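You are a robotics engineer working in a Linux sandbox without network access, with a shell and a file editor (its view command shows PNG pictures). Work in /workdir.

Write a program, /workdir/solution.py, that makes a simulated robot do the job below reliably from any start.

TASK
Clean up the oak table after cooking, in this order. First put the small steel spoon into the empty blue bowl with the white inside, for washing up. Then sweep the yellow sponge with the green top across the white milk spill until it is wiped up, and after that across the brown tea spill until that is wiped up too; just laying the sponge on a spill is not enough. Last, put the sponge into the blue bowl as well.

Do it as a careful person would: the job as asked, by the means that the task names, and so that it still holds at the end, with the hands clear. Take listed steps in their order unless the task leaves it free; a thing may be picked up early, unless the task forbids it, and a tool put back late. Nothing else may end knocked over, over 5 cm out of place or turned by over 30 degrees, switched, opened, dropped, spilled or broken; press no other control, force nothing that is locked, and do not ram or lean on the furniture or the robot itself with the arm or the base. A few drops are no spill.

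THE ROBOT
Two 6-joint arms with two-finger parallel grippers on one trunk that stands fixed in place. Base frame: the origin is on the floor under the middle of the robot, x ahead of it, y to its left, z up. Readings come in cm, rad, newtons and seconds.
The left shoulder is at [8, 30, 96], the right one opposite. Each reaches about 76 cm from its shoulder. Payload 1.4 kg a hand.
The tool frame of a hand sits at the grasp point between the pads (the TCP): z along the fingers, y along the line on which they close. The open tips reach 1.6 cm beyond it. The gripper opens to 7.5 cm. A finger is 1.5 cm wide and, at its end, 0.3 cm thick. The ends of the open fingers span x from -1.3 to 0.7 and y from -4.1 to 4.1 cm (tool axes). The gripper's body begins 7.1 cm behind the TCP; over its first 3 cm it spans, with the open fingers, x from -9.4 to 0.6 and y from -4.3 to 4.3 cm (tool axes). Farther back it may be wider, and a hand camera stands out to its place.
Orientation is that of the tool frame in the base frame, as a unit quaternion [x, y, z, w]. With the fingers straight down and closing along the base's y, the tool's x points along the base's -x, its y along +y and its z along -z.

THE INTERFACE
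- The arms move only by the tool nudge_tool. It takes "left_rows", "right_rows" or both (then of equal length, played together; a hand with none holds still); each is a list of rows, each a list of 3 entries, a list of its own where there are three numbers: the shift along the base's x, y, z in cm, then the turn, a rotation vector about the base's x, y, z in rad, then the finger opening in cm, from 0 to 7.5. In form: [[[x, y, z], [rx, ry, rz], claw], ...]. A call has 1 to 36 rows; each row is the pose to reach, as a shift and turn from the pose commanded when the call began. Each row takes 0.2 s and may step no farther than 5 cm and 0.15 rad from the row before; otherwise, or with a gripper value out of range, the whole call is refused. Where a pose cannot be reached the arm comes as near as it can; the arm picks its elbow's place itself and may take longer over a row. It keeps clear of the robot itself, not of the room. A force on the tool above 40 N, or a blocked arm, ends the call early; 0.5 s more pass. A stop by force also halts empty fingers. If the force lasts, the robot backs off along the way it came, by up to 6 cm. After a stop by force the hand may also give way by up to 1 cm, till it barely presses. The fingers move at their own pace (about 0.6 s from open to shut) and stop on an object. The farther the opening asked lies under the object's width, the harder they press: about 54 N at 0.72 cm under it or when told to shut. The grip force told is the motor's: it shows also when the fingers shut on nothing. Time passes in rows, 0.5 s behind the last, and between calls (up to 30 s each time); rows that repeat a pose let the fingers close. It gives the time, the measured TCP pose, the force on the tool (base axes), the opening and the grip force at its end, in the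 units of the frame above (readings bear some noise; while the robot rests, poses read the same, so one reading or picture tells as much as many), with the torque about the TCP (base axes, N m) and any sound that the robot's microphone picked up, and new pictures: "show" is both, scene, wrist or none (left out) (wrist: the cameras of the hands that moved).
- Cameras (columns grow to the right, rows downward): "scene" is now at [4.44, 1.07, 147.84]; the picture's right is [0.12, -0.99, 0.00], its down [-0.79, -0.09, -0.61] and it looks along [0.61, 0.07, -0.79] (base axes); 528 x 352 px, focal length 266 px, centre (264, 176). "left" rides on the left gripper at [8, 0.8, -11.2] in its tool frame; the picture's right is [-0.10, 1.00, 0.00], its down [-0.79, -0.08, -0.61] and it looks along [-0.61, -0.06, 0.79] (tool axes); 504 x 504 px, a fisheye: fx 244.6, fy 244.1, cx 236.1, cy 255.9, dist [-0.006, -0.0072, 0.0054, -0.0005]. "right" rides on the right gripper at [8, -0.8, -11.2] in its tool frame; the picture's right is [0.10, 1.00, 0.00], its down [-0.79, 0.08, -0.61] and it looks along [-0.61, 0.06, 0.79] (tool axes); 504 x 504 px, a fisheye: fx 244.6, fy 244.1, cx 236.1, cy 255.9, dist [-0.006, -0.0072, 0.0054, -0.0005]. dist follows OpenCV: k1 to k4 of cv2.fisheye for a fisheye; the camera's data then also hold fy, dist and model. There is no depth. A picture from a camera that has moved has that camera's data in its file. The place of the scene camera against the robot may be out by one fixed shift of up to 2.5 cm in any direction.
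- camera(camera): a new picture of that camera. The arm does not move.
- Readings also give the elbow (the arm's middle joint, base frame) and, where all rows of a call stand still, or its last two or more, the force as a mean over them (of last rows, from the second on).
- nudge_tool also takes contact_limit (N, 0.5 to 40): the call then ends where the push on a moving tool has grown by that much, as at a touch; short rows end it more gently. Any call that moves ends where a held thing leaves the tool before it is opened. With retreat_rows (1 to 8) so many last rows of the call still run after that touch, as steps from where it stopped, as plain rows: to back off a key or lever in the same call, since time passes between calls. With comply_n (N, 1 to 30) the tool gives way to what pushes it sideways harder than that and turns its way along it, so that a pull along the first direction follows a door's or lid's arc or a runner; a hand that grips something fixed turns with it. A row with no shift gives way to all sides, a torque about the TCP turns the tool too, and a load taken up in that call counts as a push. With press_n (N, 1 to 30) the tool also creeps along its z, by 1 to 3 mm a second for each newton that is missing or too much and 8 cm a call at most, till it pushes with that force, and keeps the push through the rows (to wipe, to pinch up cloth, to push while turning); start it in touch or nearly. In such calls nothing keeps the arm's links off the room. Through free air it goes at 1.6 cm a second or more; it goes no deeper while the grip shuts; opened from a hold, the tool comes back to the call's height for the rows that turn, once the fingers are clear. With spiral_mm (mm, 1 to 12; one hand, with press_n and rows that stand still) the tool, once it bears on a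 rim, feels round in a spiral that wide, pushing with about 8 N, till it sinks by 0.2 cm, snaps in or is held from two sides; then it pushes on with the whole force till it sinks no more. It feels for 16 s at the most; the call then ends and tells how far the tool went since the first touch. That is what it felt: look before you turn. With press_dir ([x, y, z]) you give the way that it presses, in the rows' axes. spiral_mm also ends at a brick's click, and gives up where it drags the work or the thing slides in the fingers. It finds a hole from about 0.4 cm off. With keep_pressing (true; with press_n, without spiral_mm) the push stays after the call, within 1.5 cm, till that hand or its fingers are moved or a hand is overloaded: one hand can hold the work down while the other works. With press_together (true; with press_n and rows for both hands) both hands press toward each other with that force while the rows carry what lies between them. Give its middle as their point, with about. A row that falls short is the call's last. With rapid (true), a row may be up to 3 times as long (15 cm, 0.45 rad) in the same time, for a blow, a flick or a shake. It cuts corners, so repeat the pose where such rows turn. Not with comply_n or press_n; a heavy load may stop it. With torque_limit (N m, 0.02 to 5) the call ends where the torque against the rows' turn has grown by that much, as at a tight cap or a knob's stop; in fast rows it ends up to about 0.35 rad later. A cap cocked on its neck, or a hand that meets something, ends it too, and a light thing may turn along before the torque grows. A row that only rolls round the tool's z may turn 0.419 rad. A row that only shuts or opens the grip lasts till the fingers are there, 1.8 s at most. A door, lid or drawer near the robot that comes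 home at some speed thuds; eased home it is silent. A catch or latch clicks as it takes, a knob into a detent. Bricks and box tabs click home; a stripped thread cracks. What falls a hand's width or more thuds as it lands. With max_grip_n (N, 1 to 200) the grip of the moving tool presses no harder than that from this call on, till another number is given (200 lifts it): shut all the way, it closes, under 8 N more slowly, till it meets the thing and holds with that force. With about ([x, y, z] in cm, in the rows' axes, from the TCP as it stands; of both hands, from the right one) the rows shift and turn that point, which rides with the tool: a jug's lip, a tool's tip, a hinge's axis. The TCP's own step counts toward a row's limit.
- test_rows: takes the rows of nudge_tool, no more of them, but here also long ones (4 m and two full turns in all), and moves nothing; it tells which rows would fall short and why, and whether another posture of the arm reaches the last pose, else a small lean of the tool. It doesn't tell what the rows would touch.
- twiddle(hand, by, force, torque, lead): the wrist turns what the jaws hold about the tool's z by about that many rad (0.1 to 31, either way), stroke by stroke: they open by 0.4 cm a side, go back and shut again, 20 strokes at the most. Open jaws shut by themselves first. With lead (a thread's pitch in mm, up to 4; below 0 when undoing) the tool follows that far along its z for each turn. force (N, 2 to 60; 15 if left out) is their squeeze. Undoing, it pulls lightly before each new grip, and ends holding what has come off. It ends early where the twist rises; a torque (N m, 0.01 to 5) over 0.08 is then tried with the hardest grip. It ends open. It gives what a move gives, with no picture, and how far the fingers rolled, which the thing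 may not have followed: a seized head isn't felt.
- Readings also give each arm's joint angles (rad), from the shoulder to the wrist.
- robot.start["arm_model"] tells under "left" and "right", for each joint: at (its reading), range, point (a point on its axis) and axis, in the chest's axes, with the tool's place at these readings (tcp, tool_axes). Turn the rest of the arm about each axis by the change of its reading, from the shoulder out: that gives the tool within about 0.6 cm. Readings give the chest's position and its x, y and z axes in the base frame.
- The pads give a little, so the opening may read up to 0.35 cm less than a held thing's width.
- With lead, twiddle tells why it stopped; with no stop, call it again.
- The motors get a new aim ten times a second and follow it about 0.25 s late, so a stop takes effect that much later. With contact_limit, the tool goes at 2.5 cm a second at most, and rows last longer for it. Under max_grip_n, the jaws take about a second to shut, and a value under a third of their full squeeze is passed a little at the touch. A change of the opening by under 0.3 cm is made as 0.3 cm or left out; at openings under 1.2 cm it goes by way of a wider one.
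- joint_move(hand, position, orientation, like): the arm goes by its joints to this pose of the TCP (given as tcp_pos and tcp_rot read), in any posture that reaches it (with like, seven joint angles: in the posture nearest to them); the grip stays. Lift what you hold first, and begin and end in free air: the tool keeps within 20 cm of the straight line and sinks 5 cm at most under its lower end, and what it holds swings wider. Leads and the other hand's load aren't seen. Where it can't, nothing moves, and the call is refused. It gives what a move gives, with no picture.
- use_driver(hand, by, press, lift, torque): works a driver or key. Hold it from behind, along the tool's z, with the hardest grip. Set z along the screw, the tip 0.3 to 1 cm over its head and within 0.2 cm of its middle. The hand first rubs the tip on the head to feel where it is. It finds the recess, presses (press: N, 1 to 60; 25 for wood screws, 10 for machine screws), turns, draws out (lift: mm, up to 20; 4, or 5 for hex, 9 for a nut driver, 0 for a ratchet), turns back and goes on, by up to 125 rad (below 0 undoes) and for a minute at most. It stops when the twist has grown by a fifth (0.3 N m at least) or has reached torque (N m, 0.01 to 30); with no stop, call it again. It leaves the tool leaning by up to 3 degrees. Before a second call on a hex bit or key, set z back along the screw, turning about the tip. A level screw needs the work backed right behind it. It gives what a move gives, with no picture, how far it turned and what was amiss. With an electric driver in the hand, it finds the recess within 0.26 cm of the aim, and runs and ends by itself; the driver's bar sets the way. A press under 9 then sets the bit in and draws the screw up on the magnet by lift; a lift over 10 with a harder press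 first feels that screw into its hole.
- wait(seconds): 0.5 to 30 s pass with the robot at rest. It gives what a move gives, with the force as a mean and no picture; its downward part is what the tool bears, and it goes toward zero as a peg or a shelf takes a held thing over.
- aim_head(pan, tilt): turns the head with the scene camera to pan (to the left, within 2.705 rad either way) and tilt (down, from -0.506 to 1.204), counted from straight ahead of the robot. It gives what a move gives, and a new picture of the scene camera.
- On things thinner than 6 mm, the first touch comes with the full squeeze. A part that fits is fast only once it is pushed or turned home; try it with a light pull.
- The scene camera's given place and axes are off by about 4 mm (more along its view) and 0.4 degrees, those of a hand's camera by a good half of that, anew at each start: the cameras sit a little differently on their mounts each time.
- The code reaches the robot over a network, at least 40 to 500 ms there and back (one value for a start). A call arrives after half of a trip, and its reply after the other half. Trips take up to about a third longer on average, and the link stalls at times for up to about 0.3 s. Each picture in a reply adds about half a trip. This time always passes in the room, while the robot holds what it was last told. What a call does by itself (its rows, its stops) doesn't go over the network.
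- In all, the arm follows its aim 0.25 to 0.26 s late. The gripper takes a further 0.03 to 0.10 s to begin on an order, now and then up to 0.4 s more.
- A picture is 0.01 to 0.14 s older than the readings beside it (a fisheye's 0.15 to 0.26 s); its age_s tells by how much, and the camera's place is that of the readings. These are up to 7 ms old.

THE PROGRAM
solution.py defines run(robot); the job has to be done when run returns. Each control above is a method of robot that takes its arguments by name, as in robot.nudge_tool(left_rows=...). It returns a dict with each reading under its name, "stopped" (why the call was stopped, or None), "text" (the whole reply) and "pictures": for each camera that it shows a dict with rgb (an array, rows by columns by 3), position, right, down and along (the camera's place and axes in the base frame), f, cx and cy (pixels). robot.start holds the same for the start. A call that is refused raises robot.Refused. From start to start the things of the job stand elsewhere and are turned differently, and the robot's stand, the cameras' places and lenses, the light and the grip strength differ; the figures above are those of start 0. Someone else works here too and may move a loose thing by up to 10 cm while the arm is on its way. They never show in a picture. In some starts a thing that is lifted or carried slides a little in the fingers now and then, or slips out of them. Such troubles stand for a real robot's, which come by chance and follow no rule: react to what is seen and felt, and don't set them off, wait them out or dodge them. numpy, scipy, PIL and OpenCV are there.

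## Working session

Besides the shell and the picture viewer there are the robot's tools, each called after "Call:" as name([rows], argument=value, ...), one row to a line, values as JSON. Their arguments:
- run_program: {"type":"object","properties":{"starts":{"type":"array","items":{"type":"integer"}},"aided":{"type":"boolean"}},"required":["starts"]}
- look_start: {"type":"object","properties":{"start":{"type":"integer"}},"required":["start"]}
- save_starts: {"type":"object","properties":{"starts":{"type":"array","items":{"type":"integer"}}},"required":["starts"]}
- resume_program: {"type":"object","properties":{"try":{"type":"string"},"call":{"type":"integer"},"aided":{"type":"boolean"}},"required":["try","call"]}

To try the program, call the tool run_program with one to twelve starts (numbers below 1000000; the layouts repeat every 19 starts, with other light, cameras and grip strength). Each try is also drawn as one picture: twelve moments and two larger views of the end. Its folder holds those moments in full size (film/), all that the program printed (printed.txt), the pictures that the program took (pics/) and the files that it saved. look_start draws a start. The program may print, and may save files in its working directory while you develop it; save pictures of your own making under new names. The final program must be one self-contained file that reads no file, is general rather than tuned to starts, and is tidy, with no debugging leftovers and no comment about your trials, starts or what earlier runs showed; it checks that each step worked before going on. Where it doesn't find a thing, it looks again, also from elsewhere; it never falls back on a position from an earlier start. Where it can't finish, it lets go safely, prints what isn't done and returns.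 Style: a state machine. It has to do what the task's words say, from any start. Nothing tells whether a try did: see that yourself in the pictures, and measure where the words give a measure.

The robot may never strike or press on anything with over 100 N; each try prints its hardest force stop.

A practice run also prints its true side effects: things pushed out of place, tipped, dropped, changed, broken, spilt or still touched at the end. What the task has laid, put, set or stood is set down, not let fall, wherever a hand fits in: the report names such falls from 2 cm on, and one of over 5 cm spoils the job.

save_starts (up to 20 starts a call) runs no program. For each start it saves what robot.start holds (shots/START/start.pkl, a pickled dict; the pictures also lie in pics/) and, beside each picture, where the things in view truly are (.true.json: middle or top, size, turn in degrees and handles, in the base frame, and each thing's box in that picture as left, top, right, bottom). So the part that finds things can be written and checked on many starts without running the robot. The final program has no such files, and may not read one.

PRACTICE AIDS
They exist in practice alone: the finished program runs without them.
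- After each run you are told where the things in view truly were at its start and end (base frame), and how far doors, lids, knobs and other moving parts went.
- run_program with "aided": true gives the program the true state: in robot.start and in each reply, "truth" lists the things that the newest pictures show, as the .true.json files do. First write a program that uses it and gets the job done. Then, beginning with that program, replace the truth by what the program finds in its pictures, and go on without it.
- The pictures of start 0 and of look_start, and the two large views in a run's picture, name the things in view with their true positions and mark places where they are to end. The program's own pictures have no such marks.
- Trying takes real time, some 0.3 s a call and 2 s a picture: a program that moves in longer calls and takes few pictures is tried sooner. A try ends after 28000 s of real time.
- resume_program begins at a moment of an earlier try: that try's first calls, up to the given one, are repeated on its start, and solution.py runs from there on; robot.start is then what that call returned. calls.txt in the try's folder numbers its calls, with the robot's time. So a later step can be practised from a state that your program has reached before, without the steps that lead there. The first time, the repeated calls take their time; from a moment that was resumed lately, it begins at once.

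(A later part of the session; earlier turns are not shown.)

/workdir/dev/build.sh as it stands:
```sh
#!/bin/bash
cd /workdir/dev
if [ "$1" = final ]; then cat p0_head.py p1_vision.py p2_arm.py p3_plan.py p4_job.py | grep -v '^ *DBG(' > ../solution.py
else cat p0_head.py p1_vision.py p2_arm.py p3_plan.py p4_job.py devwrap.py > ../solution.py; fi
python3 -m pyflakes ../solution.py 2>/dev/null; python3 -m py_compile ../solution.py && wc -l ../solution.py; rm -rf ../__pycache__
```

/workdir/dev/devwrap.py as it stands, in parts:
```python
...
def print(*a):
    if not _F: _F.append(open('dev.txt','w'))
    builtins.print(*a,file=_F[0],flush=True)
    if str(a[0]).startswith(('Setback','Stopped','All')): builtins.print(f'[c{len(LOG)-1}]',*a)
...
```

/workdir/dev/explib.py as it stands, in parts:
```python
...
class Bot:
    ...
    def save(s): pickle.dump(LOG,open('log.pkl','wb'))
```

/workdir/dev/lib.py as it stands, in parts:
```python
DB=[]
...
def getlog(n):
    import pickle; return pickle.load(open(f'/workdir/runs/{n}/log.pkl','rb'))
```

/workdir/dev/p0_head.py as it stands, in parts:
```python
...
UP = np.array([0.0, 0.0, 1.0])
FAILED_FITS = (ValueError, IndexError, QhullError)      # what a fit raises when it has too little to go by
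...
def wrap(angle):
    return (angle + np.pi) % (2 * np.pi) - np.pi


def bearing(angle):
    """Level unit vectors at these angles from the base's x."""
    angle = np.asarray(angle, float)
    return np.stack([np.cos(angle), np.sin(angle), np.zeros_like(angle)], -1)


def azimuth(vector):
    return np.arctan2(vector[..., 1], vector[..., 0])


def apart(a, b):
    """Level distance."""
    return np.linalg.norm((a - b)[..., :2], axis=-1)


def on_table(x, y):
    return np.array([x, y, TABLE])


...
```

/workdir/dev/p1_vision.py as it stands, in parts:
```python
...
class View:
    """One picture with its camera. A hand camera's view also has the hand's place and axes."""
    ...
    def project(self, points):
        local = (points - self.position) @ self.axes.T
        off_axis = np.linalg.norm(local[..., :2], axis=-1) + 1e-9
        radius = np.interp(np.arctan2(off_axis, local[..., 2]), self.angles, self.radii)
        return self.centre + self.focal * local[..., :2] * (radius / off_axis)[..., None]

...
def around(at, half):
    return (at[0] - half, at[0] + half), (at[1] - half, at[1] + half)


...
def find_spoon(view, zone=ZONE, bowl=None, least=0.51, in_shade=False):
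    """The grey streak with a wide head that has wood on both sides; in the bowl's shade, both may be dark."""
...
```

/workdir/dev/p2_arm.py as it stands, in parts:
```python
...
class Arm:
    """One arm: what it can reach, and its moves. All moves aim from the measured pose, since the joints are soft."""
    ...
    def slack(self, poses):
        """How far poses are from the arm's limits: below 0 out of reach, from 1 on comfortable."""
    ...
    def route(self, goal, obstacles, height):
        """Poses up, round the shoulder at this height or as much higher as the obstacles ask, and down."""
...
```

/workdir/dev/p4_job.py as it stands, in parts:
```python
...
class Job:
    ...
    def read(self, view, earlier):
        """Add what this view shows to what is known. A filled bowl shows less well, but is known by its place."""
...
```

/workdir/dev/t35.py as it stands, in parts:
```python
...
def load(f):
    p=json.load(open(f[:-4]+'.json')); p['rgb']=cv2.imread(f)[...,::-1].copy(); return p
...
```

```bash
cd /workdir/dev; cat p4_job.py; cat devwrap.py
```

```text
# ---------------------------------------------------------------- the job

class State(Enum):
    SURVEY = auto()
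    PICK = auto()
    GRIP = auto()
    RAKE = auto()
    OVER_BOWL = auto()
    STOW = auto()
    WIPE = auto()
    SET_DOWN = auto()
    RECOVER = auto()
    DONE = auto()


class Job:
    def __init__(self, robot):
        self.link = Link(robot)
        self.arms = [Arm(self.link, side) for side in ("left", "right")]
        self.table = Table()
        self.planner = Planner(self.arms, self.table)
        self.open_steps = list(STEPS)
        self.attempts = Counter()
        self.lifted = set()                             # only what was lifted can have got into the bowl
        self.wiped = None                               # the spill that was wiped since the last survey
        self.hold = self.serves = self.purpose = None
        self.doubted = False                            # whether the bowl's place was doubted and then confirmed

    def run(self):
        handlers = {State.SURVEY: self.survey, State.PICK: self.pick, State.GRIP: self.grip, State.RAKE: self.rake,
                    State.OVER_BOWL: self.over_bowl, State.STOW: self.stow, State.WIPE: self.wipe,
                    State.SET_DOWN: self.set_down, State.RECOVER: self.recover}
        state = State.SURVEY
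        try:
            while state is not State.DONE:
                try:
                    state = handlers[state]()
                except (Setback, *FAILED_FITS) as setback:
                    print(f"Setback: {setback}.")
                    self.count("setbacks", 14)
                    state = State.RECOVER
            print("All is done.")
        except Stuck as stuck:
            self.give_up()
            print(f"Stopped, since {stuck}. Not done: {'; '.join(STEPS[step] for step in self.open_steps)}.")

    def count(self, what, limit):
        self.attempts[what] += 1
        if self.attempts[what] > limit:
            raise Stuck(f"there were too many {what}")

    # SURVEY

    def survey(self):
        """Look at the table, tick off what is done, and choose the hold for the next step."""
        self.park()
        table = self.table
        earlier, table.sighted, table.close, table.top = table.sighted, {}, {}, None
        for view in self.views():
            self.read(view, earlier)
            if not self.missing():
                break
        self.park()
        for name in self.missing():
            if name not in SPILLS or name == self.open_steps[0]:
                raise Stuck(f"the {name} cannot be found")
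        self.doubted = False
        if not self.open_steps:
            return State.DONE
        if self.purpose != self.open_steps[0]:
            self.planner.failed.clear()
        self.purpose = self.open_steps[0]
        self.count(f"attempts to {STEPS[self.purpose]}", 8)
        self.hold, self.serves = self.planner.choose(tool_for(self.purpose), self.purpose)
        return State.PICK

    def park(self):
        for arm in self.arms:
            if np.linalg.norm(arm.pose[:3] - arm.rest[:3]) > 4:
                arm.travel(arm.rest)
            arm.sag = 0.0

    def views(self):
        """Views of the table: from the head at several angles, then from each hand."""
        for pan, tilt in HEAD_POSES:
            yield View(self.link.call("aim_head", pan=pan, tilt=tilt)["pictures"]["scene"])
        for arm in self.arms:
            for x, inward in ((38, 15), (48, 28)):
                at = np.array([x, arm.base[1] - np.sign(arm.base[1]) * inward, TABLE + 22])
                arm.travel(hand_poses(at, azimuth(at - arm.base), 0.35))
                view = arm.look()
                view.position, view.tcp = view.position - self.table.drift, view.tcp - self.table.drift
                yield view
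            self.park()

    def read(self, view, earlier):
        """Add what this view shows to what is known. A filled bowl shows less well, but is known by its place."""
        table, sighted = self.table, self.table.sighted
        top = TopView(view, TABLE)
        if table.top is None:
            table.top, table.edge = top, find_front_edge(top)
            if self.wiped is not None:
                self.wiped.check(top)
                self.wiped = None
        if "bowl" not in sighted:
            fit = find_bowl(view, ZONE, 0.65) or "bowl" in earlier and find_bowl(view, around(earlier["bowl"].at, 11))
            if not fit:
                return
            sighted["bowl"] = fit.thing
        bowl = sighted["bowl"]
        if "sponge" not in sighted and (fit := find_sponge(view, bowl if "sponge" in self.lifted else None)):
            sighted["sponge"] = fit.thing
        if "spoon" not in sighted:
            shades = bowl_shades(view, bowl)
            if not self.lifted:
                table.empty_bowl = shades
            inside = view.tcp is None and np.mean(np.abs(shades - table.empty_bowl) > 0.12) > 0.05
            DBG('changed', np.mean(np.abs(shades - table.empty_bowl) > 0.12))
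            fit = find_spoon(view, ZONE, bowl, 0.68 if inside else 0.63)
            if not inside and (fit is None or apart(fit.thing.at, bowl.at) < BOWL_RADIUS + 6):
                fit = find_spoon(view, around(bowl.at, 22), bowl, 0.6, in_shade=True) or fit
            if fit:
                sighted["spoon"] = fit.thing
            elif inside:
                sighted["spoon"] = Thing(bowl.at, earlier.get("spoon", bowl).yaw, in_bowl=True)
        if "spoon" in sighted and "sponge" in sighted:
            taken = [(thing.at, 10 if name == "bowl" else 6) for name, thing in sighted.items()]
            for name in self.missing():
                if spill := find_spill(table.top, name, taken) or find_spill(top, name, taken):
                    table.spills[name] = spill
        self.open_steps = [step for step in STEPS if not self.is_done(step)]

    def is_done(self, step):
        if step in SPILLS:
            return step in self.table.spills and self.table.spills[step].gone
        return step in self.table.sighted and self.table.sighted[step].in_bowl

    def missing(self):
        known = {*self.table.sighted, *self.table.spills}
        return [name for name in ("bowl", *STEPS) if name not in known]

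    # PICK

    def pick(self):
        """Centre the hand just above the thing, by its own camera."""
        hold, arm = self.hold, self.hold.arm
        arm.opening = OPEN
        arm.travel(self.viewpoint(4), self.table.obstacles())
        for _ in range(3):
            if self.look_at(arm, hold.name) < 3.5:
                break
            arm.travel(self.viewpoint(4), self.table.obstacles(), arm.pose[2])
        arm.descend(self.viewpoint(), 0.8)
        if self.look_at(arm, hold.name) > 2.5:
            raise Setback(f"the {hold.name} has moved")
        self.table.calibrate(hold.name)
        if hold.spread < OPEN:
            arm.set_fingers(hold.spread)
        arm.settle(self.viewpoint(), 0.3, (0.3, 1, 0.2), tries=4)
        return State.RAKE if isinstance(hold, Rake) else State.GRIP

    def viewpoint(self, back=0.0):
        """The lowest pose over the thing where the fingers and the camera clear it and all that stands near."""
        hold = self.hold
        tall = 1.5 if hold.name == "spoon" else SPONGE_WIDTH if hold.on_side else SPONGE_HEIGHT
        poses = self.grasp_pose(TIPS + 1.2 + tall + np.arange(0, 10, 0.25))
        free = room(poses, self.table.obstacles(hold.name), hand_balls(hold.arm.opening)) > 2
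        free &= poses[:, 2] + tool_axes(poses)[:, 2] @ CAMERA_BALLS[1, :3] > TABLE + 8.5
        pose = poses[free.argmax()]
        return pose + hand_poses(back * (UP - np.sin(pose[4]) * bearing(pose[3])), 0.0, 0.0)

    def grasp_pose(self, height):
        """The pose to take hold at, with the TCP this high over the table."""
        hold, thing = self.hold, self.table.place(self.hold.name)
        if self.planner.approach_ease(hold) < HOPELESS - 0.1:
            raise Setback(f"the {hold.name} no longer lies well for this hold")
        return raised(hold.grasp(thing.at, thing.yaw), height - hold.height)

    def look_at(self, arm, name):
        """Find a thing with the hand's camera; gives how far it is from where it was taken to be."""
        view, before = arm.look(), self.table.place(name)
        if name == "spoon":
            fit = find_spoon(view, around(before.at, 20)) or self.spoon_by_bowl(view)
        else:
            fit = find_sponge(view) if name == "sponge" else find_bowl(view, around(before.at, 20))
        if fit is None or fit.tilt > 0.2:
            raise Setback(f"the {arm.side} hand does not see the {name}")
        if name == "sponge":
            self.hold.on_side = fit.thing.on_side
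            fit.thing.yaw = before.yaw + wrap(2 * (fit.thing.yaw - before.yaw)) / 2
        self.table.close[name] = fit.thing
        if name == "bowl" or abs(fit.rise) > 1:
            arm.learn_sag(-fit.rise)
        DBG('look', name, fit.thing.at[:2], np.degrees(fit.thing.yaw), 'tilt', np.degrees(fit.tilt), 'rise', fit.rise, 'sag', arm.sag, 'misfit', fit.misfit)
        return apart(fit.thing.at, before.at)

    def spoon_by_bowl(self, view):
        """The spoon in the bowl's shade or, where the bowl hides it, as the survey saw it beside the bowl."""
        sighted, close = self.table.sighted, self.table.close
        if "bowl" not in close:
            fit = find_bowl(view, around(self.table.place("bowl").at, 10), 0.55)
            if fit is None:
                return None
            close["bowl"] = fit.thing
        spoon = replace(sighted["spoon"], at=close["bowl"].at + sighted["spoon"].at - sighted["bowl"].at)
        if off_bowl(view.position, spoon.at - view.position, close["bowl"]) < 0.5:
            return Fit(spoon)
        return find_spoon(view, around(spoon.at, 20), close["bowl"], in_shade=True)

    # GRIP

    def grip(self):
        """Feel for the table, close the fingers and lift. They close gently on the spoon, which holds salt."""
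        hold, arm, table = self.hold, self.hold.arm, self.table
        as_sighted = self.go_down()[:3] + table.sighted[hold.name].at - table.place(hold.name).at
        if hold.name == "spoon" and table.inside_edge(as_sighted) < 5:
            arm.keep_off_brink(np.array([-1, table.edge[1], 0]))
            arm.touch_down(3)
            arm.set_fingers(hold.width + 1.1, GENTLE_GRIP)
        arm.touch_down(3)
        arm.learn_sag(arm.pose[2] - TABLE - TIPS)
        if hold.name == "spoon":
            arm.set_fingers(0.0, GENTLE_GRIP)
            arm.set_fingers(0.0, FULL_GRIP if hold.along > 0 else 15)
        else:
            arm.lift(0.25)
            arm.set_fingers(0.0, SPONGE_GRIP)
        if not hold.is_firm():
            arm.lift(1.5)
            raise Setback(f"the {arm.side} hand missed the {hold.name}")
        arm.hold = hold
        self.lifted.add(hold.name)
        arm.step_aside(table.obstacles(hold.name))
        arm.lift(CARRY)
        if not self.serves:
            return State.SET_DOWN
        return State.WIPE if self.purpose in SPILLS else State.OVER_BOWL

    def go_down(self):
        """Bring the finger tips to just above the table beside the thing; gives that pose."""
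        arm, goal = self.hold.arm, self.grasp_pose(TIPS + 1.2)
        if not arm.descend(goal, 0.4):
            raise Setback(f"the {arm.side} hand met something beside the {self.hold.name}")
        return goal

    # RAKE

    def rake(self):
        """Pull the spoon's handle out from beside the bowl."""
        hold, arm = self.hold, self.hold.arm
        away = bearing(self.table.place("spoon").yaw + hold.pull)
        self.go_down()
        arm.touch_down(2)
        arm.follow(arm.within_reach(raised(arm.pose + hand_poses(6.5 * away, 0.0, 0.0), 0.3)), 0.5, rest=3)
        self.let_go(arm, hold.spread)
        return State.SURVEY

    # OVER_BOWL

    def over_bowl(self):
        """Carry the thing level to above the bowl, and find that with the hand's camera."""
        hold, table = self.hold, self.table
        self.count("looks for the bowl", 16)
        goal = self.release_pose()
        above = raised(goal, TABLE + 14 - goal[2])
        hold.arm.travel(hand_poses(above[:3], above[3], hold.lean), table.obstacles(hold.name))
        if abs(above[4] - hold.lean) > 0.05:
            hold.arm.follow(hold.arm.within_reach(above), 1.0)
        if self.look_at(hold.arm, "bowl") > 3:
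            self.doubted = False
            return State.OVER_BOWL
        table.calibrate("bowl")
        return State.STOW

    def release_pose(self):
        plan = self.planner.stow(self.hold)
        if plan.ease < HOPELESS:
            raise Setback("the bowl is out of reach with this hold")
        return plan.poses

    # STOW

    def stow(self):
        """Lower the thing in and let go. If the bowl seems gone from under it, look once more from above."""
        hold, table = self.hold, self.table
        arm, goal = hold.arm, self.release_pose()
        arm.settle(raised(goal, arm.pose[2] - goal[2] - 1), 0.6, (1, 1, 0))
        for above in (3.5, 0):
            if not arm.descend(raised(goal, above), 0.5) and arm.pose[2] > goal[2] + 3.5:
                raise Setback(f"the {hold.name} met something on its way into the bowl")
            if not self.doubted and not shows_bowl(arm.look(), table.place("bowl")):
                self.doubted = True
                arm.lift(TABLE + 14 - arm.pose[2])
                return State.OVER_BOWL
        if hold.name == "spoon":
            table.sighted["spoon"].yaw = goal[3] - hold.turn
        self.let_go(arm, 2.8 if hold.name == "spoon" else OPEN)
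        return State.SURVEY

    def let_go(self, arm, opening):
        """Open the fingers, higher up if they jam, and draw them slowly straight up."""
        arm.hold = None
        for _ in range(3):
            arm.set_fingers(opening)
            if arm.reading("opening") > opening - 0.7:
                break
            arm.set_fingers(max(0.0, float(arm.reading("opening")) - 1))
            arm.lift(2)
        arm.follow(arm.within_reach(raised(arm.pose, np.linspace(0, 6, 7))), 1.2)

    # WIPE

    def wipe(self):
        """Press the sponge on the table beside the spill and sweep it to and fro, in three lanes."""
        hold, arm = self.hold, self.hold.arm
        ends = self.planner.wipe(hold, self.purpose).poses
        forward = hand_poses(bearing(ends[0, 3]), 0.0, 0.0)
        self.wiped = self.table.spills[self.purpose]
        for shift, way in zip(LANES, (1, -1, 1)):
            lane = arm.within_reach(np.linspace(*ends[::way], 15) + shift * forward)
            start = lane[1]
            arm.travel(raised(start, CARRY), self.table.obstacles("sponge"))
            arm.descend(raised(start, 0.8), 0.7)
            arm.touch_down(WIPE_FORCE)
            stroke = np.vstack([lane[2:], lane[-1], lane[::-1], lane[0]])
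            arm.play([[(pose[:3] - start[:3]).tolist(), [0, 0, 0], arm.opening] for pose in stroke],
                     press_n=WIPE_FORCE, press_dir=[0, 0, -1])
            arm.lift(CARRY)
        self.purpose = next(step for step in self.open_steps[1:] if step not in self.missing())
        return State.SET_DOWN

    # SET_DOWN

    def set_down(self):
        """Lay the held thing on a free place, turned to suit what it is needed for next."""
        hold, arm = self.hold, self.hold.arm
        goal = self.planner.rest(hold, self.purpose)
        arm.travel(raised(goal, CARRY), self.table.obstacles(hold.name))
        arm.descend(raised(goal, 0.8), 1.0)
        arm.touch_down(2)
        self.let_go(arm, hold.spread)
        return State.SURVEY

    # RECOVER

    def recover(self):
        """Free the hands after a setback."""
        if self.hold is not None:
            self.planner.failed.append(self.hold)
        for arm in self.arms:
            if arm.hold is not None:
                arm.lift(max(0.5, TABLE + arm.hold.height + CARRY - arm.pose[2]))
                return State.SET_DOWN
            if arm.pose[2] < TABLE + 10:
                self.let_go(arm, max(arm.opening, self.hold.spread if self.hold else OPEN))
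        return State.SURVEY

    def give_up(self):
        """Put down what is held and take the hands away, as far as that can still be done."""
        with suppress(Setback, *FAILED_FITS):
            if self.recover() is State.SET_DOWN:
                self.set_down()
        for arm in self.arms:
            if arm.hold is not None:
                with suppress(Setback):
                    arm.play(arm.stay(30), press_n=3, press_dir=[0, 0, -1])
                with suppress(Setback):
                    self.let_go(arm, arm.hold.spread)
        with suppress(Setback):
            self.park()


def tool_for(step):
    return "spoon" if step == "spoon" else "sponge"


def run(robot):
    Job(robot).run()


# ---- development wrapper
import pickle, traceback
np.set_printoptions(suppress=True, precision=2, linewidth=200)
import builtins
_F=[]
def print(*a):
    if not _F: _F.append(open('dev.txt','w'))
    builtins.print(*a,file=_F[0],flush=True)
    if str(a[0]).startswith(('Setback','Stopped','All')): builtins.print(f'[c{len(LOG)-1}]',*a)
LOG=[]; TRUTH={}; NOW=['start']
TN={'spoon':'steel spice spoon','sponge':'sponge','bowl':'cereal bowl'}
def DBG(*a): print('  #',*[np.round(x,2) if not isinstance(x,str) and x is not None else x for x in a])
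def _note(tag,r):
    LOG.append((tag,r))
    for t in r.get('truth') or []: TRUTH[t['name']]=t
_call=Link.call
def call(self,control,**k):
    r=_call(self,control,**k); _note(NOW[0],r)
    for side in('left','right'):
        rows=k.get(side+'_rows')
        if rows:
            a=Arm(self,side); p=a.pose
            print(f"    c{len(LOG)-1} t{r['time_s']} {side[0]} n{len(rows)}{' P' if 'press_n' in k else ''} d{np.round(rows[-1][0],1)} -> {p[:3]} h{np.degrees(p[3]):.0f} l{np.degrees(p[4]):.0f} F{r[side+'_ft_force']} j{r[side+'_joint angles'][3]:.2f} op{r[side+'_opening']} g{r[side+'_finger_force']}",r['stopped'] or '',[q for q in r if 'reach' in q or 'sound' in q or 'hear' in q] or '')
    return r
Link.call=call
def _truth(name,at):
    t=TRUTH.get(TN[name]); return '' if t is None else f"err {at[:2]-t['centre'][:2]} z{t['centre'][2]}"
def _state(n):
    f=getattr(Job,n)
    def g(self):
        NOW[0]=n; print('STATE',n,'call',len(LOG)-1,self.purpose); s=f(self)
        if n=='survey':
            for k,t in self.table.sighted.items(): print('  seen',k,t.at[:2],f'{np.degrees(t.yaw):.0f}','side'*t.on_side,'in'*t.in_bowl,_truth(k,t.at))
            print('  spills',{k:v.at[:2] for k,v in self.table.spills.items()},'left',{k:np.round(v.left,2).tolist() for k,v in self.table.spills.items()},'drift',self.table.drift[:2])
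            if s is State.PICK: h=self.hold; print('  hold',h.name,h.arm.side,f'turn {h.turn:.1f} lean {np.degrees(h.lean):.0f} along {h.along} skew {h.skew} {type(h).__name__}',self.serves)
        return s
    setattr(Job,n,g)
for n in('survey','pick','grip','rake','over_bowl','stow','wipe','set_down','recover'): _state(n)
_look=Job.look_at
def look_at(self,arm,name):
    m=_look(self,arm,name); print(f'  look c{len(LOG)-1}',name,f'moved {m:.1f}',_truth(name,self.table.close[name].at)); return m
Job.look_at=look_at
_run=run
def run(robot):
    _note('start',robot.start)
    try: _run(robot)
    finally: pickle.dump(LOG,open('log.pkl','wb'))
```

```bash
cd /workdir/dev; ./build.sh final; md5sum ../solution.py final_v3.txt; cat lib.py; cat t63.py; cat t62.py; cat x2.py; ls ../runs | tail -70
```

```text
1441 ../solution.py
157ff6b04779a98ca079e5952217cb29  ../solution.py
157ff6b04779a98ca079e5952217cb29  final_v3.txt
DB=[]
def DBG(*a): DB.append(a)
exec(''.join(open('/workdir/dev/'+f).read() for f in('p0_head.py','p1_vision.py','p2_arm.py','p3_plan.py','p4_job.py')))
np.set_printoptions(suppress=True,precision=2,linewidth=200)
def syaw(g):
    k=np.array(g['corners'])[:,:2]; e=max([k[1]-k[0],k[2]-k[1]],key=np.linalg.norm); return np.arctan2(e[1],e[0])
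def hview(r,side): return View(r['pictures'][side],np.array(r[side+'_tcp_pos']),Rotation.from_quat(r[side+'_tcp_rot']).as_matrix())
def getlog(n):
    import pickle; return pickle.load(open(f'/workdir/runs/{n}/log.pkl','rb'))
from lib import *
from PIL import Image
import sys
ims=[]
for a in sys.argv[1:]:
    n,c=a.split(':'); L=getlog(n); c=int(c)
    # last scene picture before, first hand picture at/before c
    sc=[L[i][1] for i in range(c+1) if 'scene' in (L[i][1].get('pictures') or {})][-1]
    hi=[i for i in range(1,c+1) if set(L[i][1].get('pictures') or {})&{'left','right'}][-1]; r=L[hi][1]; side=list(r['pictures'])[0]
    t=[x for x in sc['truth'] if x['name']=='steel spice spoon']
    v=View(sc['pictures']['scene']); p=v.project(np.array(t[0]['centre'])).astype(int) if t else (264,176)
    crop=Image.fromarray(sc['pictures']['scene']['rgb']).crop((p[0]-63,p[1]-63,p[0]+63,p[1]+63)).resize((378,378),Image.LANCZOS)
    im=cv2.resize(r['pictures'][side]['rgb'][:380],None,fx=378/380,fy=378/380); im=np.ascontiguousarray(im[:378]); cv2.putText(im,a,(5,20),0,0.6,(255,255,0),1)
    ims.append(np.hstack([np.array(crop),im]))
while len(ims)%2: ims.append(0*ims[0])
Image.fromarray(np.vstack([np.hstack(ims[k:k+2]) for k in range(0,len(ims),2)])).save('/tmp/a.png')
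from lib import *
import sys,glob,re
for d in sorted(glob.glob('../runs/'+sys.argv[1])):
    n=d.split('/')[-1]; L=getlog(n)
    cyc=[l.split()[1:] for l in open(d+'/dev.txt') if l.startswith('CYCLE')]
    print(n)
    for k,c in enumerate(cyc):
        a=int(c[3]); b=int(cyc[k+1][3]) if k+1<len(cyc) else len(L); side=c[4]; out=[]; ref=None; g=None
        for i in range(a,b):
            tag,r=L[i]
            t=[x for x in r.get('truth') or [] if x['name']=='steel spice spoon']
            if not t or side+'_opening' not in r: continue
            t=t[0]; op=r[side+'_opening']
            if tag not in('grip','carry','set_down'): 
                if ref is not None: break
                continue
            R=Rotation.from_quat(r[side+'_tcp_rot']).as_matrix(); rel=(np.array(t['centre'])-r[side+'_tcp_pos'])@R
            if op<1.6 and r[side+'_finger_force']>12 and ref is None: ref=rel; g=r[side+'_finger_force']; out.append(f"op{op}"); continue
            if ref is not None:
                if op>2: break
                e=np.linalg.norm((rel-ref)[[0,2]]); out.append(f"{e:.1f}" if op>0.05 else f"LOST(c{i})")
                if op<=0.05: break
        print('  ',c[0],c[1],c[2],'t',c[5],'l',c[6],'g',g,' '.join(out))


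def true_thing(name):
    t=TRUTH[TN[name]]
    if name=='spoon':
        return Thing(on_table(*t['centre'][:2]),azimuth(np.array(t['handles'][0])-t['centre']),in_bowl=t['centre'][2]>88)
    return Thing(on_table(*t['centre'][:2]),np.radians(t.get('yaw',0)))
def _run(robot):
    j=Job(robot); t=j.table
    rng=np.random.default_rng(int(abs(robot.start['right_tcp_pos'][0]+robot.start['left_tcp_pos'][1])*1000))
    def truth():
        t.close={}; t.offsets=[]; t.sighted={k:true_thing(k) for k in TN}
    def look_at(arm,name):
        arm.look(); b=t.place(name).at; t.close[name]=true_thing(name); return apart(b,t.close[name].at)
    j.look_at=look_at
    j.survey()
    for n in range(3):
        try:
            truth()
            if t.sighted['spoon'].in_bowl or TRUTH[TN['spoon']]['centre'][2]<84: return
            j.hold,_=j.planner.choose('spoon','spoon'); j.serves=False
            j.look_at(j.hold.arm,"spoon")
            try: j.pick()
            except Setback: j.pick()
            j.grip()
            arm=j.hold.arm; h=j.hold
            spots=t.free_spots('spoon'); yaws=j.planner.YAWS
            ease=j.planner.grasp_ease(h,spots[:,None],yaws)
            ok=np.argwhere((ease>0.5)&(apart(spots,arm.pose[:3])<(20 if n==0 else 9))[:,None])
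            if len(ok):
                a,b=ok[rng.integers(len(ok))]; goal=h.poses(spots[a],yaws[b])
            else: goal=arm.pose
            NOW[0]='carry'
            arm.travel(raised(goal,rng.uniform(5,10)),t.obstacles('spoon'))
            dip=rng.uniform(0.1,0.6)*np.cos(h.turn)
            p=arm.pose+[0,0,0,0,dip]
            if arm.slack(p)>0 and p[4]>-0.2: arm.follow(p,2.0)
            arm.hold=None; arm.opening=3.5
            v=rng.uniform(-2.5,2.5,3)*[1,1,0]
            arm.play([[(v*k).tolist(),[0,0,0],0.0 if k<2 else 3.5] for k in (1,2,3)]+[[(v*3).tolist(),[0,0,0],3.5]]*3)
        except (Setback,Stuck,*FAILED_FITS) as e:
            print('Setback',n,str(e)[:50])
        try:
            for a in j.arms: a.hold=None
            j.recover(); j.park(); NOW[0]='data'
            for pan,tilt in HEAD_POSES[:2]: j.link.call('aim_head',pan=pan,tilt=tilt)
            truth()
            if t.sighted['spoon'].in_bowl: return
            holds=[h for h in j.planner.holds('spoon') if h.lean>0.15 and j.planner.approach_ease(h)>0.2]
            if not holds: holds=[h for h in j.planner.awkward_holds('spoon') if j.planner.approach_ease(h)>0.1]
            if not holds: return
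            first=holds[rng.integers(len(holds))]; other=[h for h in holds if h.turn!=first.turn or h.arm is not first.arm] or holds
            for h in (first,other[rng.integers(len(other))]):
                j.hold=h; arm=h.arm; arm.opening=OPEN
                if any(np.linalg.norm(a.pose[:3]-a.rest[:3])>4 for a in j.arms if a is not arm): j.park()
                off=np.r_[rng.uniform(-4,4,2),2,rng.uniform(-.2,.2),0]
                arm.travel(arm.within_reach(j.viewpoint(4)+off),t.obstacles()); arm.look()
                arm.travel(j.viewpoint(4),t.obstacles(),arm.pose[2]); arm.look()
                arm.descend(j.viewpoint(),0.8); arm.look()
            j.park()
        except (Setback,Stuck,*FAILED_FITS) as e:
            print('Setback data',n,str(e)[:50]); j.park()
045_start92
045_start93
045_start94
045_start95
045_start96
045_start97
045_start98
045_start99
046_start100
046_start101
046_start102
046_start104
046_start105
046_start106
046_start107
046_start108
046_start109
046_start110
046_start111
046_start112
047_start112
048_start105
048_start107
048_start112
048_start209
048_start232
048_start47
048_start74
048_start75
048_start85
048_start91
048_start93
048_start96
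049_start100
049_start102
049_start105
049_start107
049_start112
049_start209
049_start232
049_start74
049_start75
049_start85
049_start91
049_start96
050_start209
050_start210
050_start211
050_start213
050_start214
050_start215
050_start216
050_start218
050_start219
050_start220
050_start221
050_start222
051_start223
052_start209
052_start211
052_start214
052_start215
052_start216
052_start218
052_start220
052_start222
052_start224
052_start225
052_start226
052_start227
```

```bash
cd /workdir/dev; cat > mkset.py <<'EOF'
from lib import *
import glob,pickle,os
H=[];S=[]
for d in sorted(glob.glob('../runs/*')):
    n=d.split('/')[-1]
    if not os.path.exists(d+'/log.pkl'): continue
    try: L=getlog(n)
    except Exception as e: continue
    if not any(r.get('truth') for _,r in L): continue
    bowl=None; sp0=None
    for i,(tag,r) in enumerate(L):
        T={x['name']:x for x in r.get('truth') or []}
        bowl=T.get('cereal bowl',bowl)
        t=T.get('steel spice spoon')
        pics=r.get('pictures') or {}
        if t is None or not pics or i==0: continue
        if not 84.5<t['centre'][2]<86.6: continue
        at=on_table(*t['centre'][:2]); yaw=float(azimuth(np.array(t['handles'][0])-t['centre']))
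        if len(pics)>1: continue
        cam=list(pics)[0]
        e=dict(run=n,call=i,tag=tag,at=at,yaw=yaw,t=t,bowl=on_table(*bowl['centre'][:2]) if bowl else None,cam=cam,pic=pics[cam])
        if cam=='scene':
            if tag in('survey','data','start'): S.append(e)
        elif tag in('pick','data') and r[cam+'_opening']>4 and apart(at,np.array(r[cam+'_tcp_pos']))<12 and r[cam+'_tcp_pos'][2]<102:
            e['r']={k:r[k] for k in(cam+'_tcp_pos',cam+'_tcp_rot',cam+'_opening')}; H.append(e)
print(len(H),len(S)); 
print(Counter(e['run'][:3] for e in H)); print(Counter(e['run'][:3] for e in S))
pickle.dump((H,S),open('/tmp/spoonset.pkl','wb'))
print(H[-1]['t'])
EOF
time python3 mkset.py; nproc; free -g
```

```text
2
               total        used        free      shared  buff/cache   available
Mem:               3           0           2           0           0           3
Swap:              0           0           0Traceback (most recent call last):
  File "/workdir/dev/mkset.py", line 24, in <module>
    elif tag in('pick','data') and r[cam+'_opening']>4 and apart(at,np.array(r[cam+'_tcp_pos']))<12 and r[cam+'_tcp_pos'][2]<102:
                                   ~^^^^^^^^^^^^^^^^
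KeyError: 'right_opening'

real	0m0.707s
user	0m0.621s
sys	0m0.178s
```

```bash
cd /workdir/dev; python3 - <<'EOF'
s=open('mkset.py').read()
s=s.replace("bowl=None; sp0=None","bowl=None; cur={}").replace("        T={x","        cur.update(r); r={**cur,'truth':r.get('truth'),'pictures':r.get('pictures')}\n        T={x")
open('mkset.py','w').write(s)
EOF
time python3 mkset.py; ls -la /tmp/spoonset.pkl
```

```text
1198 480
Counter({'050': 288, '052': 260, '049': 197, '010': 55, '037': 50, '048': 45, '044': 40, '018': 35, '034': 32, '033': 29, '051': 24, '021': 20, '016': 17, '019': 16, '024': 14, '042': 12, '009': 10, '031': 10, '043': 10, '025': 8, '039': 8, '020': 6, '041': 5, '040': 3, '007': 2, '008': 2})
Counter({'050': 84, '052': 78, '049': 36, '037': 30, '048': 27, '010': 25, '024': 25, '018': 21, '044': 20, '034': 17, '025': 16, '033': 14, '021': 10, '019': 9, '039': 9, '016': 8, '042': 8, '040': 7, '051': 7, '009': 5, '031': 5, '043': 5, '047': 5, '041': 4, '020': 3, '007': 1, '008': 1})
{'name': 'steel spice spoon', 'centre': [37.3, 5.2, 85.6], 'size': [14.0, 3.3, 1.3], 'yaw': 77.0, 'tilt': 0, 'foot_top_z': [85.0, 86.3], 'handles': [[37.9, 7.6, 85.7]]}
-rw-r--r-- 1 agent agent 1182119706 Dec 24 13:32 /tmp/spoonset.pkl
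real	0m8.132s
user	0m3.254s
sys	0m4.151s
```

```bash
cd /workdir/dev; df -h /tmp /workdir | cat; python3 - <<'EOF'
import pickle,numpy as np
H,S=pickle.load(open('/tmp/spoonset.pkl','rb'))
for name,D in(('H',H),('S',S)):
    m=np.lib.format.open_memmap(f'/tmp/{name}.npy','w+',np.uint8,(len(D),*D[0]['pic']['rgb'].shape))
    for i,e in enumerate(D): m[i]=e['pic'].pop('rgb')
    m.flush()
pickle.dump((H,S),open('/tmp/spoonmeta.pkl','wb'))
EOF
rm /tmp/spoonset.pkl
cat > sset.py <<'EOF'
import pickle
H,S=pickle.load(open('/tmp/spoonmeta.pkl','rb')); HI=np.load('/tmp/H.npy',mmap_mode='r'); SI=np.load('/tmp/S.npy',mmap_mode='r')
def hv(i):
    e=H[i]; c=e['cam']; return View({**e['pic'],'rgb':np.array(HI[i])},np.array(e['r'][c+'_tcp_pos']),Rotation.from_quat(e['r'][c+'_tcp_rot']).as_matrix())
def sv(i): return View({**S[i]['pic'],'rgb':np.array(SI[i])})
def errs(e,th):
    d=th.at-e['at']; return d@bearing(e['yaw']),d@bearing(e['yaw']+np.pi/2),np.degrees(wrap(th.yaw-e['yaw']))
EOF
cat > t65.py <<'EOF'
from lib import *
exec(open('sset.py').read())
import sys,time
from multiprocessing import Pool
cv2.setNumThreads(1)
def one(i):
    e=H[i]; v=hv(i); DB.clear(); t=time.time()
    try: f=find_spoon(v,around(e['at'],20))
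    except FAILED_FITS as x: f=None
    sc=[d[1] for d in DB if d[0]=='spoon score']
    return (i,sc[0] if sc else 0,None if f is None else (*errs(e,f.thing),f.tilt,f.rise,f.misfit),time.time()-t)
if __name__=='__main__':
    R=Pool(2).map(one,range(len(H)),8)
    pickle.dump(R,open(sys.argv[1],'wb'))
EOF
export OMP_NUM_THREADS=1 OPENBLAS_NUM_THREADS=1; time python3 t65.py /tmp/base_h.pkl
```

```text
Filesystem      Size  Used Avail Use% Mounted on
/dev/vda        252G  9.2G   72G  12% /
/dev/vda        252G  9.2G   72G  12% /
Still running in the background as job /tmp/bash_jobs.1000/7b41e885b753 (pid 13485).
```

```bash
cd /workdir/runs; grep -n -B8 -A8 'c69 ' 049_start105/dev.txt | cut -c1-230; grep -n -B8 -A6 'c65 ' 052_start224/dev.txt | cut -c1-230
```

```text
119-    c64 t177.3 r n2 d[ 0.2  0.2 -1.2] -> [35.13 -5.6  91.19] h-211 l15 F[-3.7, -3.2, -0.5] j1.52 op7.5 g0.0  
120-    c65 t178.8 r n2 d[-0.1 -0.1 -1.9] -> [35.1  -5.72 89.4 ] h-211 l15 F[-1.3, -0.1, 2.2] j1.57 op7.5 g0.1  
121-  # spoon score 0.66
122-Setback 3 0.3 25 the right hand does not see the spoon
123-STATE recover call 66 spoon
124-    c67 t185.9 r n5 d[0 0 0] -> [35.08 -5.76 89.37] h-211 l15 F[0.0, 0.5, 0.4] j1.57 op7.5 g0.0  
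125-    c68 t188.3 r n7 d[0. 0. 6.] -> [34.98 -5.81 94.18] h-211 l16 F[0.1, 0.1, -1.3] j1.38 op7.5 g0.1  
126-STATE survey call 68 spoon
127:    c69 t193.6 r n29 d[ 0.4 -0.8  5.8] -> [ 31.59  -8.82 100.26] h-211 l15 F[-2.5, -2.0, -1.6] j1.44 op7.5 g0.0  ['right hand out of reach, approached as far as the arm can']
128-    c70 t195.0 r n29 d[ 6.  -4.4 -0.3] -> [ 32.26  -8.38 100.05] h-212 l15 F[-2.8, -2.1, -2.6] j1.40 op7.5 g0.0  ['right hand out of reach, approached as far as the arm can']
129-Setback 4 2.3 25 nudge_tool was refused: row 1 steps farther than a
130-STATE recover call 70 spoon
131-STATE survey call 70 spoon
132-    c71 t201.9 r n26 d[ 3.6 -9.3 -0. ] -> [ 36.41 -17.61  99.58] h-253 l15 F[1.1, -0.1, 0.0] j1.50 op7.5 g0.0  
133-    c72 t208.0 r n25 d[ -8.4 -27.4   3.4] -> [ 27.95 -44.72 102.83] h-29 l17 F[0.4, 0.4, -2.3] j1.73 op7.5 g0.0  
134-  # bowl score 1.0 6.8
135-  # changed 0.0
60-    c58 t116.4 r n3 d[0.  0.  3.2] -> [ 37.64 -11.01  89.03] h-268 l40 F[-1.1, 0.6, -2.7] j1.91 op1.22 g59.3  
61-    c59 t117.5 r n2 d[0.  0.  1.2] -> [ 37.89 -10.87  90.31] h-268 l40 F[-0.2, 0.1, -2.2] j1.87 op1.22 g59.0  
62-    c60 t119.3 r n6 d[4.9 0.7 2.8] -> [ 42.95 -10.08  94.11] h-250 l40 F[0.9, 1.1, 0.7] j1.31 op1.22 g58.5  
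63-    c61 t120.7 r n4 d[0. 0. 0.] -> [ 42.83 -10.21  93.76] h-250 l28 F[0.4, 0.2, -1.2] j1.25 op1.22 g59.2  
64-    c62 t122.5 r n6 d[-1.4  0.3  0. ] -> [41.5  -9.82 93.49] h-250 l28 F[5.0, 1.1, 1.0] j1.33 op3.52 g0.1  
65-STATE recover call 62 spoon
66-    c63 t124.2 r n5 d[0 0 0] -> [41.45 -9.78 93.48] h-250 l28 F[2.8, 1.5, 0.1] j1.33 op4.52 g0.1  
67-    c64 t126.2 r n7 d[0. 0. 6.] -> [ 43.17  -9.08 100.18] h-250 l28 F[-5.3, -2.3, -3.2] j1.10 op4.52 g0.1  
68:    c65 t127.0 r n21 d[  0.6 -10.6   0.9] -> [ 44.03  -8.68 100.03] h-250 l28 F[-7.7, -1.6, -6.9] j1.06 op4.52 g0.0  ['right hand out of reach, approached as far as the arm can']
69-Setback data 1 nudge_tool was refused: row 1 steps farther than a
70-    c66 t127.9 r n22 d[ 0.6 -7.6  1. ] -> [ 44.03  -8.64 100.06] h-250 l28 F[-1.3, 1.0, -2.6] j1.06 op4.52 g0.0  ['right hand out of reach, approached as far as the arm can']
```

```bash
cd /workdir/dev; cat > t66.py <<'EOF'
import pickle,sys,numpy as np
from collections import Counter
H,S=pickle.load(open('/tmp/spoonmeta.pkl','rb')); R=pickle.load(open(sys.argv[1],'rb'))
def verdict(f):
    if f is None: return 'none'
    if f[3]>0.2: return 'tilt'
    if abs(f[2])>150: return 'flip'
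    if abs(f[0])>2.5 or abs(f[1])>2 or abs(f[2])>13: return 'off'
    return 'ok'
for g,sel in(('clean',lambda e:e['run'][:3]<'047'),('047-9',lambda e:'047'<=e['run'][:3]<='049'),('050-1',lambda e:'050'<=e['run'][:3]<='051'),('052',lambda e:e['run'][:3]=='052')):
    print(g,dict(Counter(verdict(r[2]) for r in R if sel(H[r[0]]))))
print('time',np.mean([r[3] for r in R]).round(2),np.max([r[3] for r in R]).round(2))
if len(sys.argv)>2:
  for r in R:
    v=verdict(r[2])
    if v!='ok': e=H[r[0]]; print(r[0],e['run'],e['call'],v,round(float(r[1]),2),None if r[2] is None else np.round(r[2],1).tolist(),'bowl %.0f'%np.linalg.norm(e['at']-e['bowl']))
EOF
python3 t66.py /tmp/base_h.pkl; python3 t66.py /tmp/base_h.pkl 1 | tail -n +6 | awk '{print $2,$4}' | sort | uniq -c | awk '{printf "%s:%s:%s ",$2,$3,$1}'
cat > t67.py <<'EOF'
from lib import *
import sys
for n,c in(('049_start105',68),('049_start105',69),('052_start224',64)):
    L=getlog(n); cur={}
    for t,r in L[:c+1]: cur.update(r)
    class Lk: readings=cur
    a=Arm(Lk,'right'); print(n,c,a.pose,cur['right_joint angles'],a.slack(a.pose),cur['right_elbow'])
    r=a.route(a.rest,(),100); print(np.c_[r,a.slack(r)][[0,5,9,10,12,16,20,30,50,80]])
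print(L[0][1]['arm_model']['right'])
print(L[65][1]['text'])
EOF
python3 t67.py
```

```text
clean {'ok': 330, 'none': 38, 'off': 16}
047-9 {'ok': 223, 'off': 5, 'none': 7, 'tilt': 7}
050-1 {'ok': 186, 'none': 91, 'off': 32, 'tilt': 3}
052 {'ok': 165, 'none': 77, 'off': 16, 'tilt': 2}
time 1.66 6.34
010_start52:none:1 010_start53:off:8 016_start53:off:1 018_start60:none:1 018_start74:off:1 019_start74:none:2 019_start74:off:2 024_start62:none:1 025_start60:none:1 033_start53:off:1 037_start207:none:1 037_start227:off:1 037_start229:none:1 039_start207:none:8 040_start207:none:3 041_start207:none:5 042_start207:none:8 042_start207:off:1 043_start207:none:6 044_start243:off:1 048_start91:off:1 048_start93:none:1 049_start100:none:1 049_start105:none:3 049_start232:tilt:1 049_start74:none:2 049_start85:off:4 049_start85:tilt:6 050_start209:none:10 050_start210:none:2 050_start210:off:3 050_start211:none:1 050_start213:none:2 050_start213:off:7 050_start214:off:9 050_start215:none:11 050_start215:off:2 050_start216:none:16 050_start216:tilt:2 050_start218:none:2 050_start218:off:3 050_start219:none:12 050_start219:off:1 050_start219:tilt:1 050_start220:none:13 050_start220:off:1 050_start221:none:7 050_start221:off:5 050_start222:none:3 051_start223:none:12 051_start223:off:1 052_start209:none:10 052_start209:off:2 052_start211:none:11 052_start211:tilt:1 052_start214:none:6 052_start215:off:7 052_start216:none:7 052_start218:off:1 052_start220:none:15 052_start220:off:3 052_start222:none:11 052_start224:none:2 052_start225:none:14 052_start225:off:2 052_start227:none:1 052_start227:off:1 052_start227:tilt:1 049_start105 68 [34.98 -5.81 94.18 -3.68  0.27] [0.693, 0.464, 0.0, 1.382, 1.407, 1.321, -1.916] 0.2519469827823162 [16.59, -21.21, 119.59]
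[[ 34.98  -5.81  94.18   2.6    0.27   0.25]
 [ 34.4   -6.29  97.41   2.6    0.27   0.01]
 [ 34.98  -5.81 100.     2.6    0.27  -0.41]
 [ 35.26  -6.38 100.     2.56   0.27  -0.38]
 [ 29.21 -12.49 100.     2.48   0.27   0.  ]
 [ 33.39 -12.02 100.     2.32   0.28   0.  ]
 [ 36.41 -12.77 100.     2.17   0.28   0.01]
 [ 38.66 -18.02 100.     1.78   0.28   0.26]
 [ 37.97 -29.23 100.     0.99   0.29   0.8 ]
 [ 30.78 -42.5  100.    -0.19   0.3    1.25]]
049_start105 69 [ 31.59  -8.82 100.26  -3.69   0.26] [0.688, 0.246, 0.0, 1.436, 1.531, 1.321, -1.918] -0.17476639053066956 [12.49, -24.59, 121.61]
[[ 31.59  -8.82 100.26   2.6    0.26  -0.17]
 [ 31.59  -8.82 100.26   2.6    0.26  -0.17]
 [ 31.59  -8.82 100.26   2.6    0.26  -0.17]
 [ 31.87  -9.29 100.     2.56   0.26  -0.12]
 [ 30.19 -11.9  100.     2.48   0.26   0.  ]
 [ 33.35 -12.2  100.     2.32   0.26   0.02]
 [ 34.16 -14.18 100.     2.16   0.26   0.12]
 [ 35.57 -19.25 100.     1.77   0.27   0.36]
 [ 35.79 -29.34 100.     0.99   0.28   0.81]
 [ 30.36 -42.31 100.    -0.19   0.3    1.24]]
052_start224 64 [ 43.17  -9.08 100.18  -4.37   0.49] [0.422, 0.508, 0.0, 1.1, 1.396, 1.087, -1.485] -0.25721694340746637 [19.5, -23.91, 119.11]
[[ 40.77 -10.43 100.18   1.92   0.49   0.01]
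 [ 40.87 -10.37 100.08   1.92   0.49   0.01]
 [ 40.99 -10.31 100.     1.92   0.49   0.02]
 [ 41.75 -10.54 100.     1.89   0.49   0.01]
 [ 43.03 -11.17 100.     1.82   0.49   0.02]
 [ 43.75 -13.41 100.     1.7    0.48   0.21]
 [ 43.86 -15.84 100.     1.58   0.47   0.41]
 [ 43.49 -21.72 100.     1.27   0.44   0.81]
 [ 40.27 -32.2  100.     0.66   0.39   1.27]
 [ 30.98 -43.19 100.    -0.26   0.32   1.35]]
{'at': [-0.00419, 0.46967, 0.0, 1.63049, 1.03934, 1.56347, -0.00611], 'range': [[-2.58309, 3.01942], [-1.53589, 2.05949], [0.0, 0.0], [0.03491, 3.05433], [-1.53589, 1.53589], [0.03491, 3.10669], [-2.05949, 2.05949]], 'point': [[6.0, -30.0, -4.09], [8.0, -30.01, 0.0], [8.0, -30.01, 0.0], [19.95, -30.06, 23.54], [44.12, -30.16, 16.35], [48.09, -30.18, 8.95], [44.15, -30.13, 5.42]], 'axis': [[0.0, 0.0, 1.0], [0.0042, 1.0, 0.0], [0.0, 0.0, 0.0], [0.0042, 1.0, 0.0], [0.0042, 1.0, 0.0], [-1.0, 0.0042, -0.0019], [0.002, 0.0074, -1.0]], 'slides': [False, False, False, False, False, False, False], 'tcp': [39.77, -30.05, -7.69], 'tool_axes': [[-1.0, -0.002, -0.002], [-0.002, 1.0, 0.0074], [0.002, 0.0074, -1.0]]}
time_s: 127.0
left_tcp_pos: [27.89, 45.17, 103.44]
left_tcp_rot: [-0.245, 0.957, 0.04, 0.147]
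left_ft_force: [0.2, -0.5, -0.8]
left_ft_torque: [0.01, -0.04, -0.03]
left_opening: 7.5
left_finger_force: 0.0
left_joint angles: [-0.606, -0.113, 0.0, 1.707, 1.244, 1.545, -0.099]
left_elbow: [5.2, 29.41, 122.2]
right_tcp_pos: [44.03, -8.68, 100.03]
right_tcp_rot: [0.8, -0.546, -0.169, -0.184]
right_ft_force: [-7.7, -1.6, -6.9]
right_ft_torque: [0.38, -0.89, 0.03]
right_opening: 4.52
right_finger_force: 0.0
right_joint angles: [0.422, 0.538, 0.0, 1.061, 1.393, 1.086, -1.485]
right_elbow: [20.18, -23.6, 118.69]
right hand out of reach, approached as far as the arm can: row 1 (row 1: joint 4 at its end (1 is at the shoulder); short by 0.2 cm and 0.052 rad)
right joints allow a turn about the tool's z of: [0.0, -0.524]
chest position: [0.01, 0.0, 96.0]
chest axes: [[1.0, 0.0, 0.0], [0.0, 1.0, 0.0], [0.0, 0.0, 1.0]]
head pan, tilt: [0.002, 0.799]
```

```bash
cd /workdir/dev; cat > t68.py <<'EOF'
from lib import *
exec(open('sset.py').read())
import sys
from PIL import Image
R=pickle.load(open(sys.argv[1],'rb')); ids=[int(a) for a in sys.argv[2:]]
ims=[]
for i in ids:
    e=H[i]; v=hv(i); im=np.array(HI[i]); f=R[i][2]
    def draw(at,yaw,col):
        p=v.project(np.array([at+0.7*UP+k*bearing(yaw) for k in(-7,7)])); 
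        cv2.circle(im,tuple(p[0].astype(int)),5,col,1); cv2.drawMarker(im,tuple(p[1].astype(int)),col,0,8)
    draw(e['at'],e['yaw'],(0,255,0))
    if f: draw(e['at']+f[0]*bearing(e['yaw'])+f[1]*bearing(e['yaw']+np.pi/2),e['yaw']+np.radians(f[2]),(255,0,0))
    im=np.ascontiguousarray(im[20:420,60:420]); cv2.putText(im,f"{i} {R[i][1]:.2f}",(5,20),0,0.6,(255,255,0),1); ims.append(cv2.resize(im,None,fx=.8,fy=.8,interpolation=cv2.INTER_AREA))
while len(ims)%6: ims.append(0*ims[0])
Image.fromarray(np.vstack([np.hstack(ims[k:k+6]) for k in range(0,len(ims),6)])).save('/tmp/a.png')
EOF
ids=$(python3 t66.py /tmp/base_h.pkl 1 | tail -n +6 | grep ' 05[012]_' | awk 'NR%9==0{print $1}' | head -24); python3 t68.py /tmp/base_h.pkl $ids
```

```text
(no output)
```

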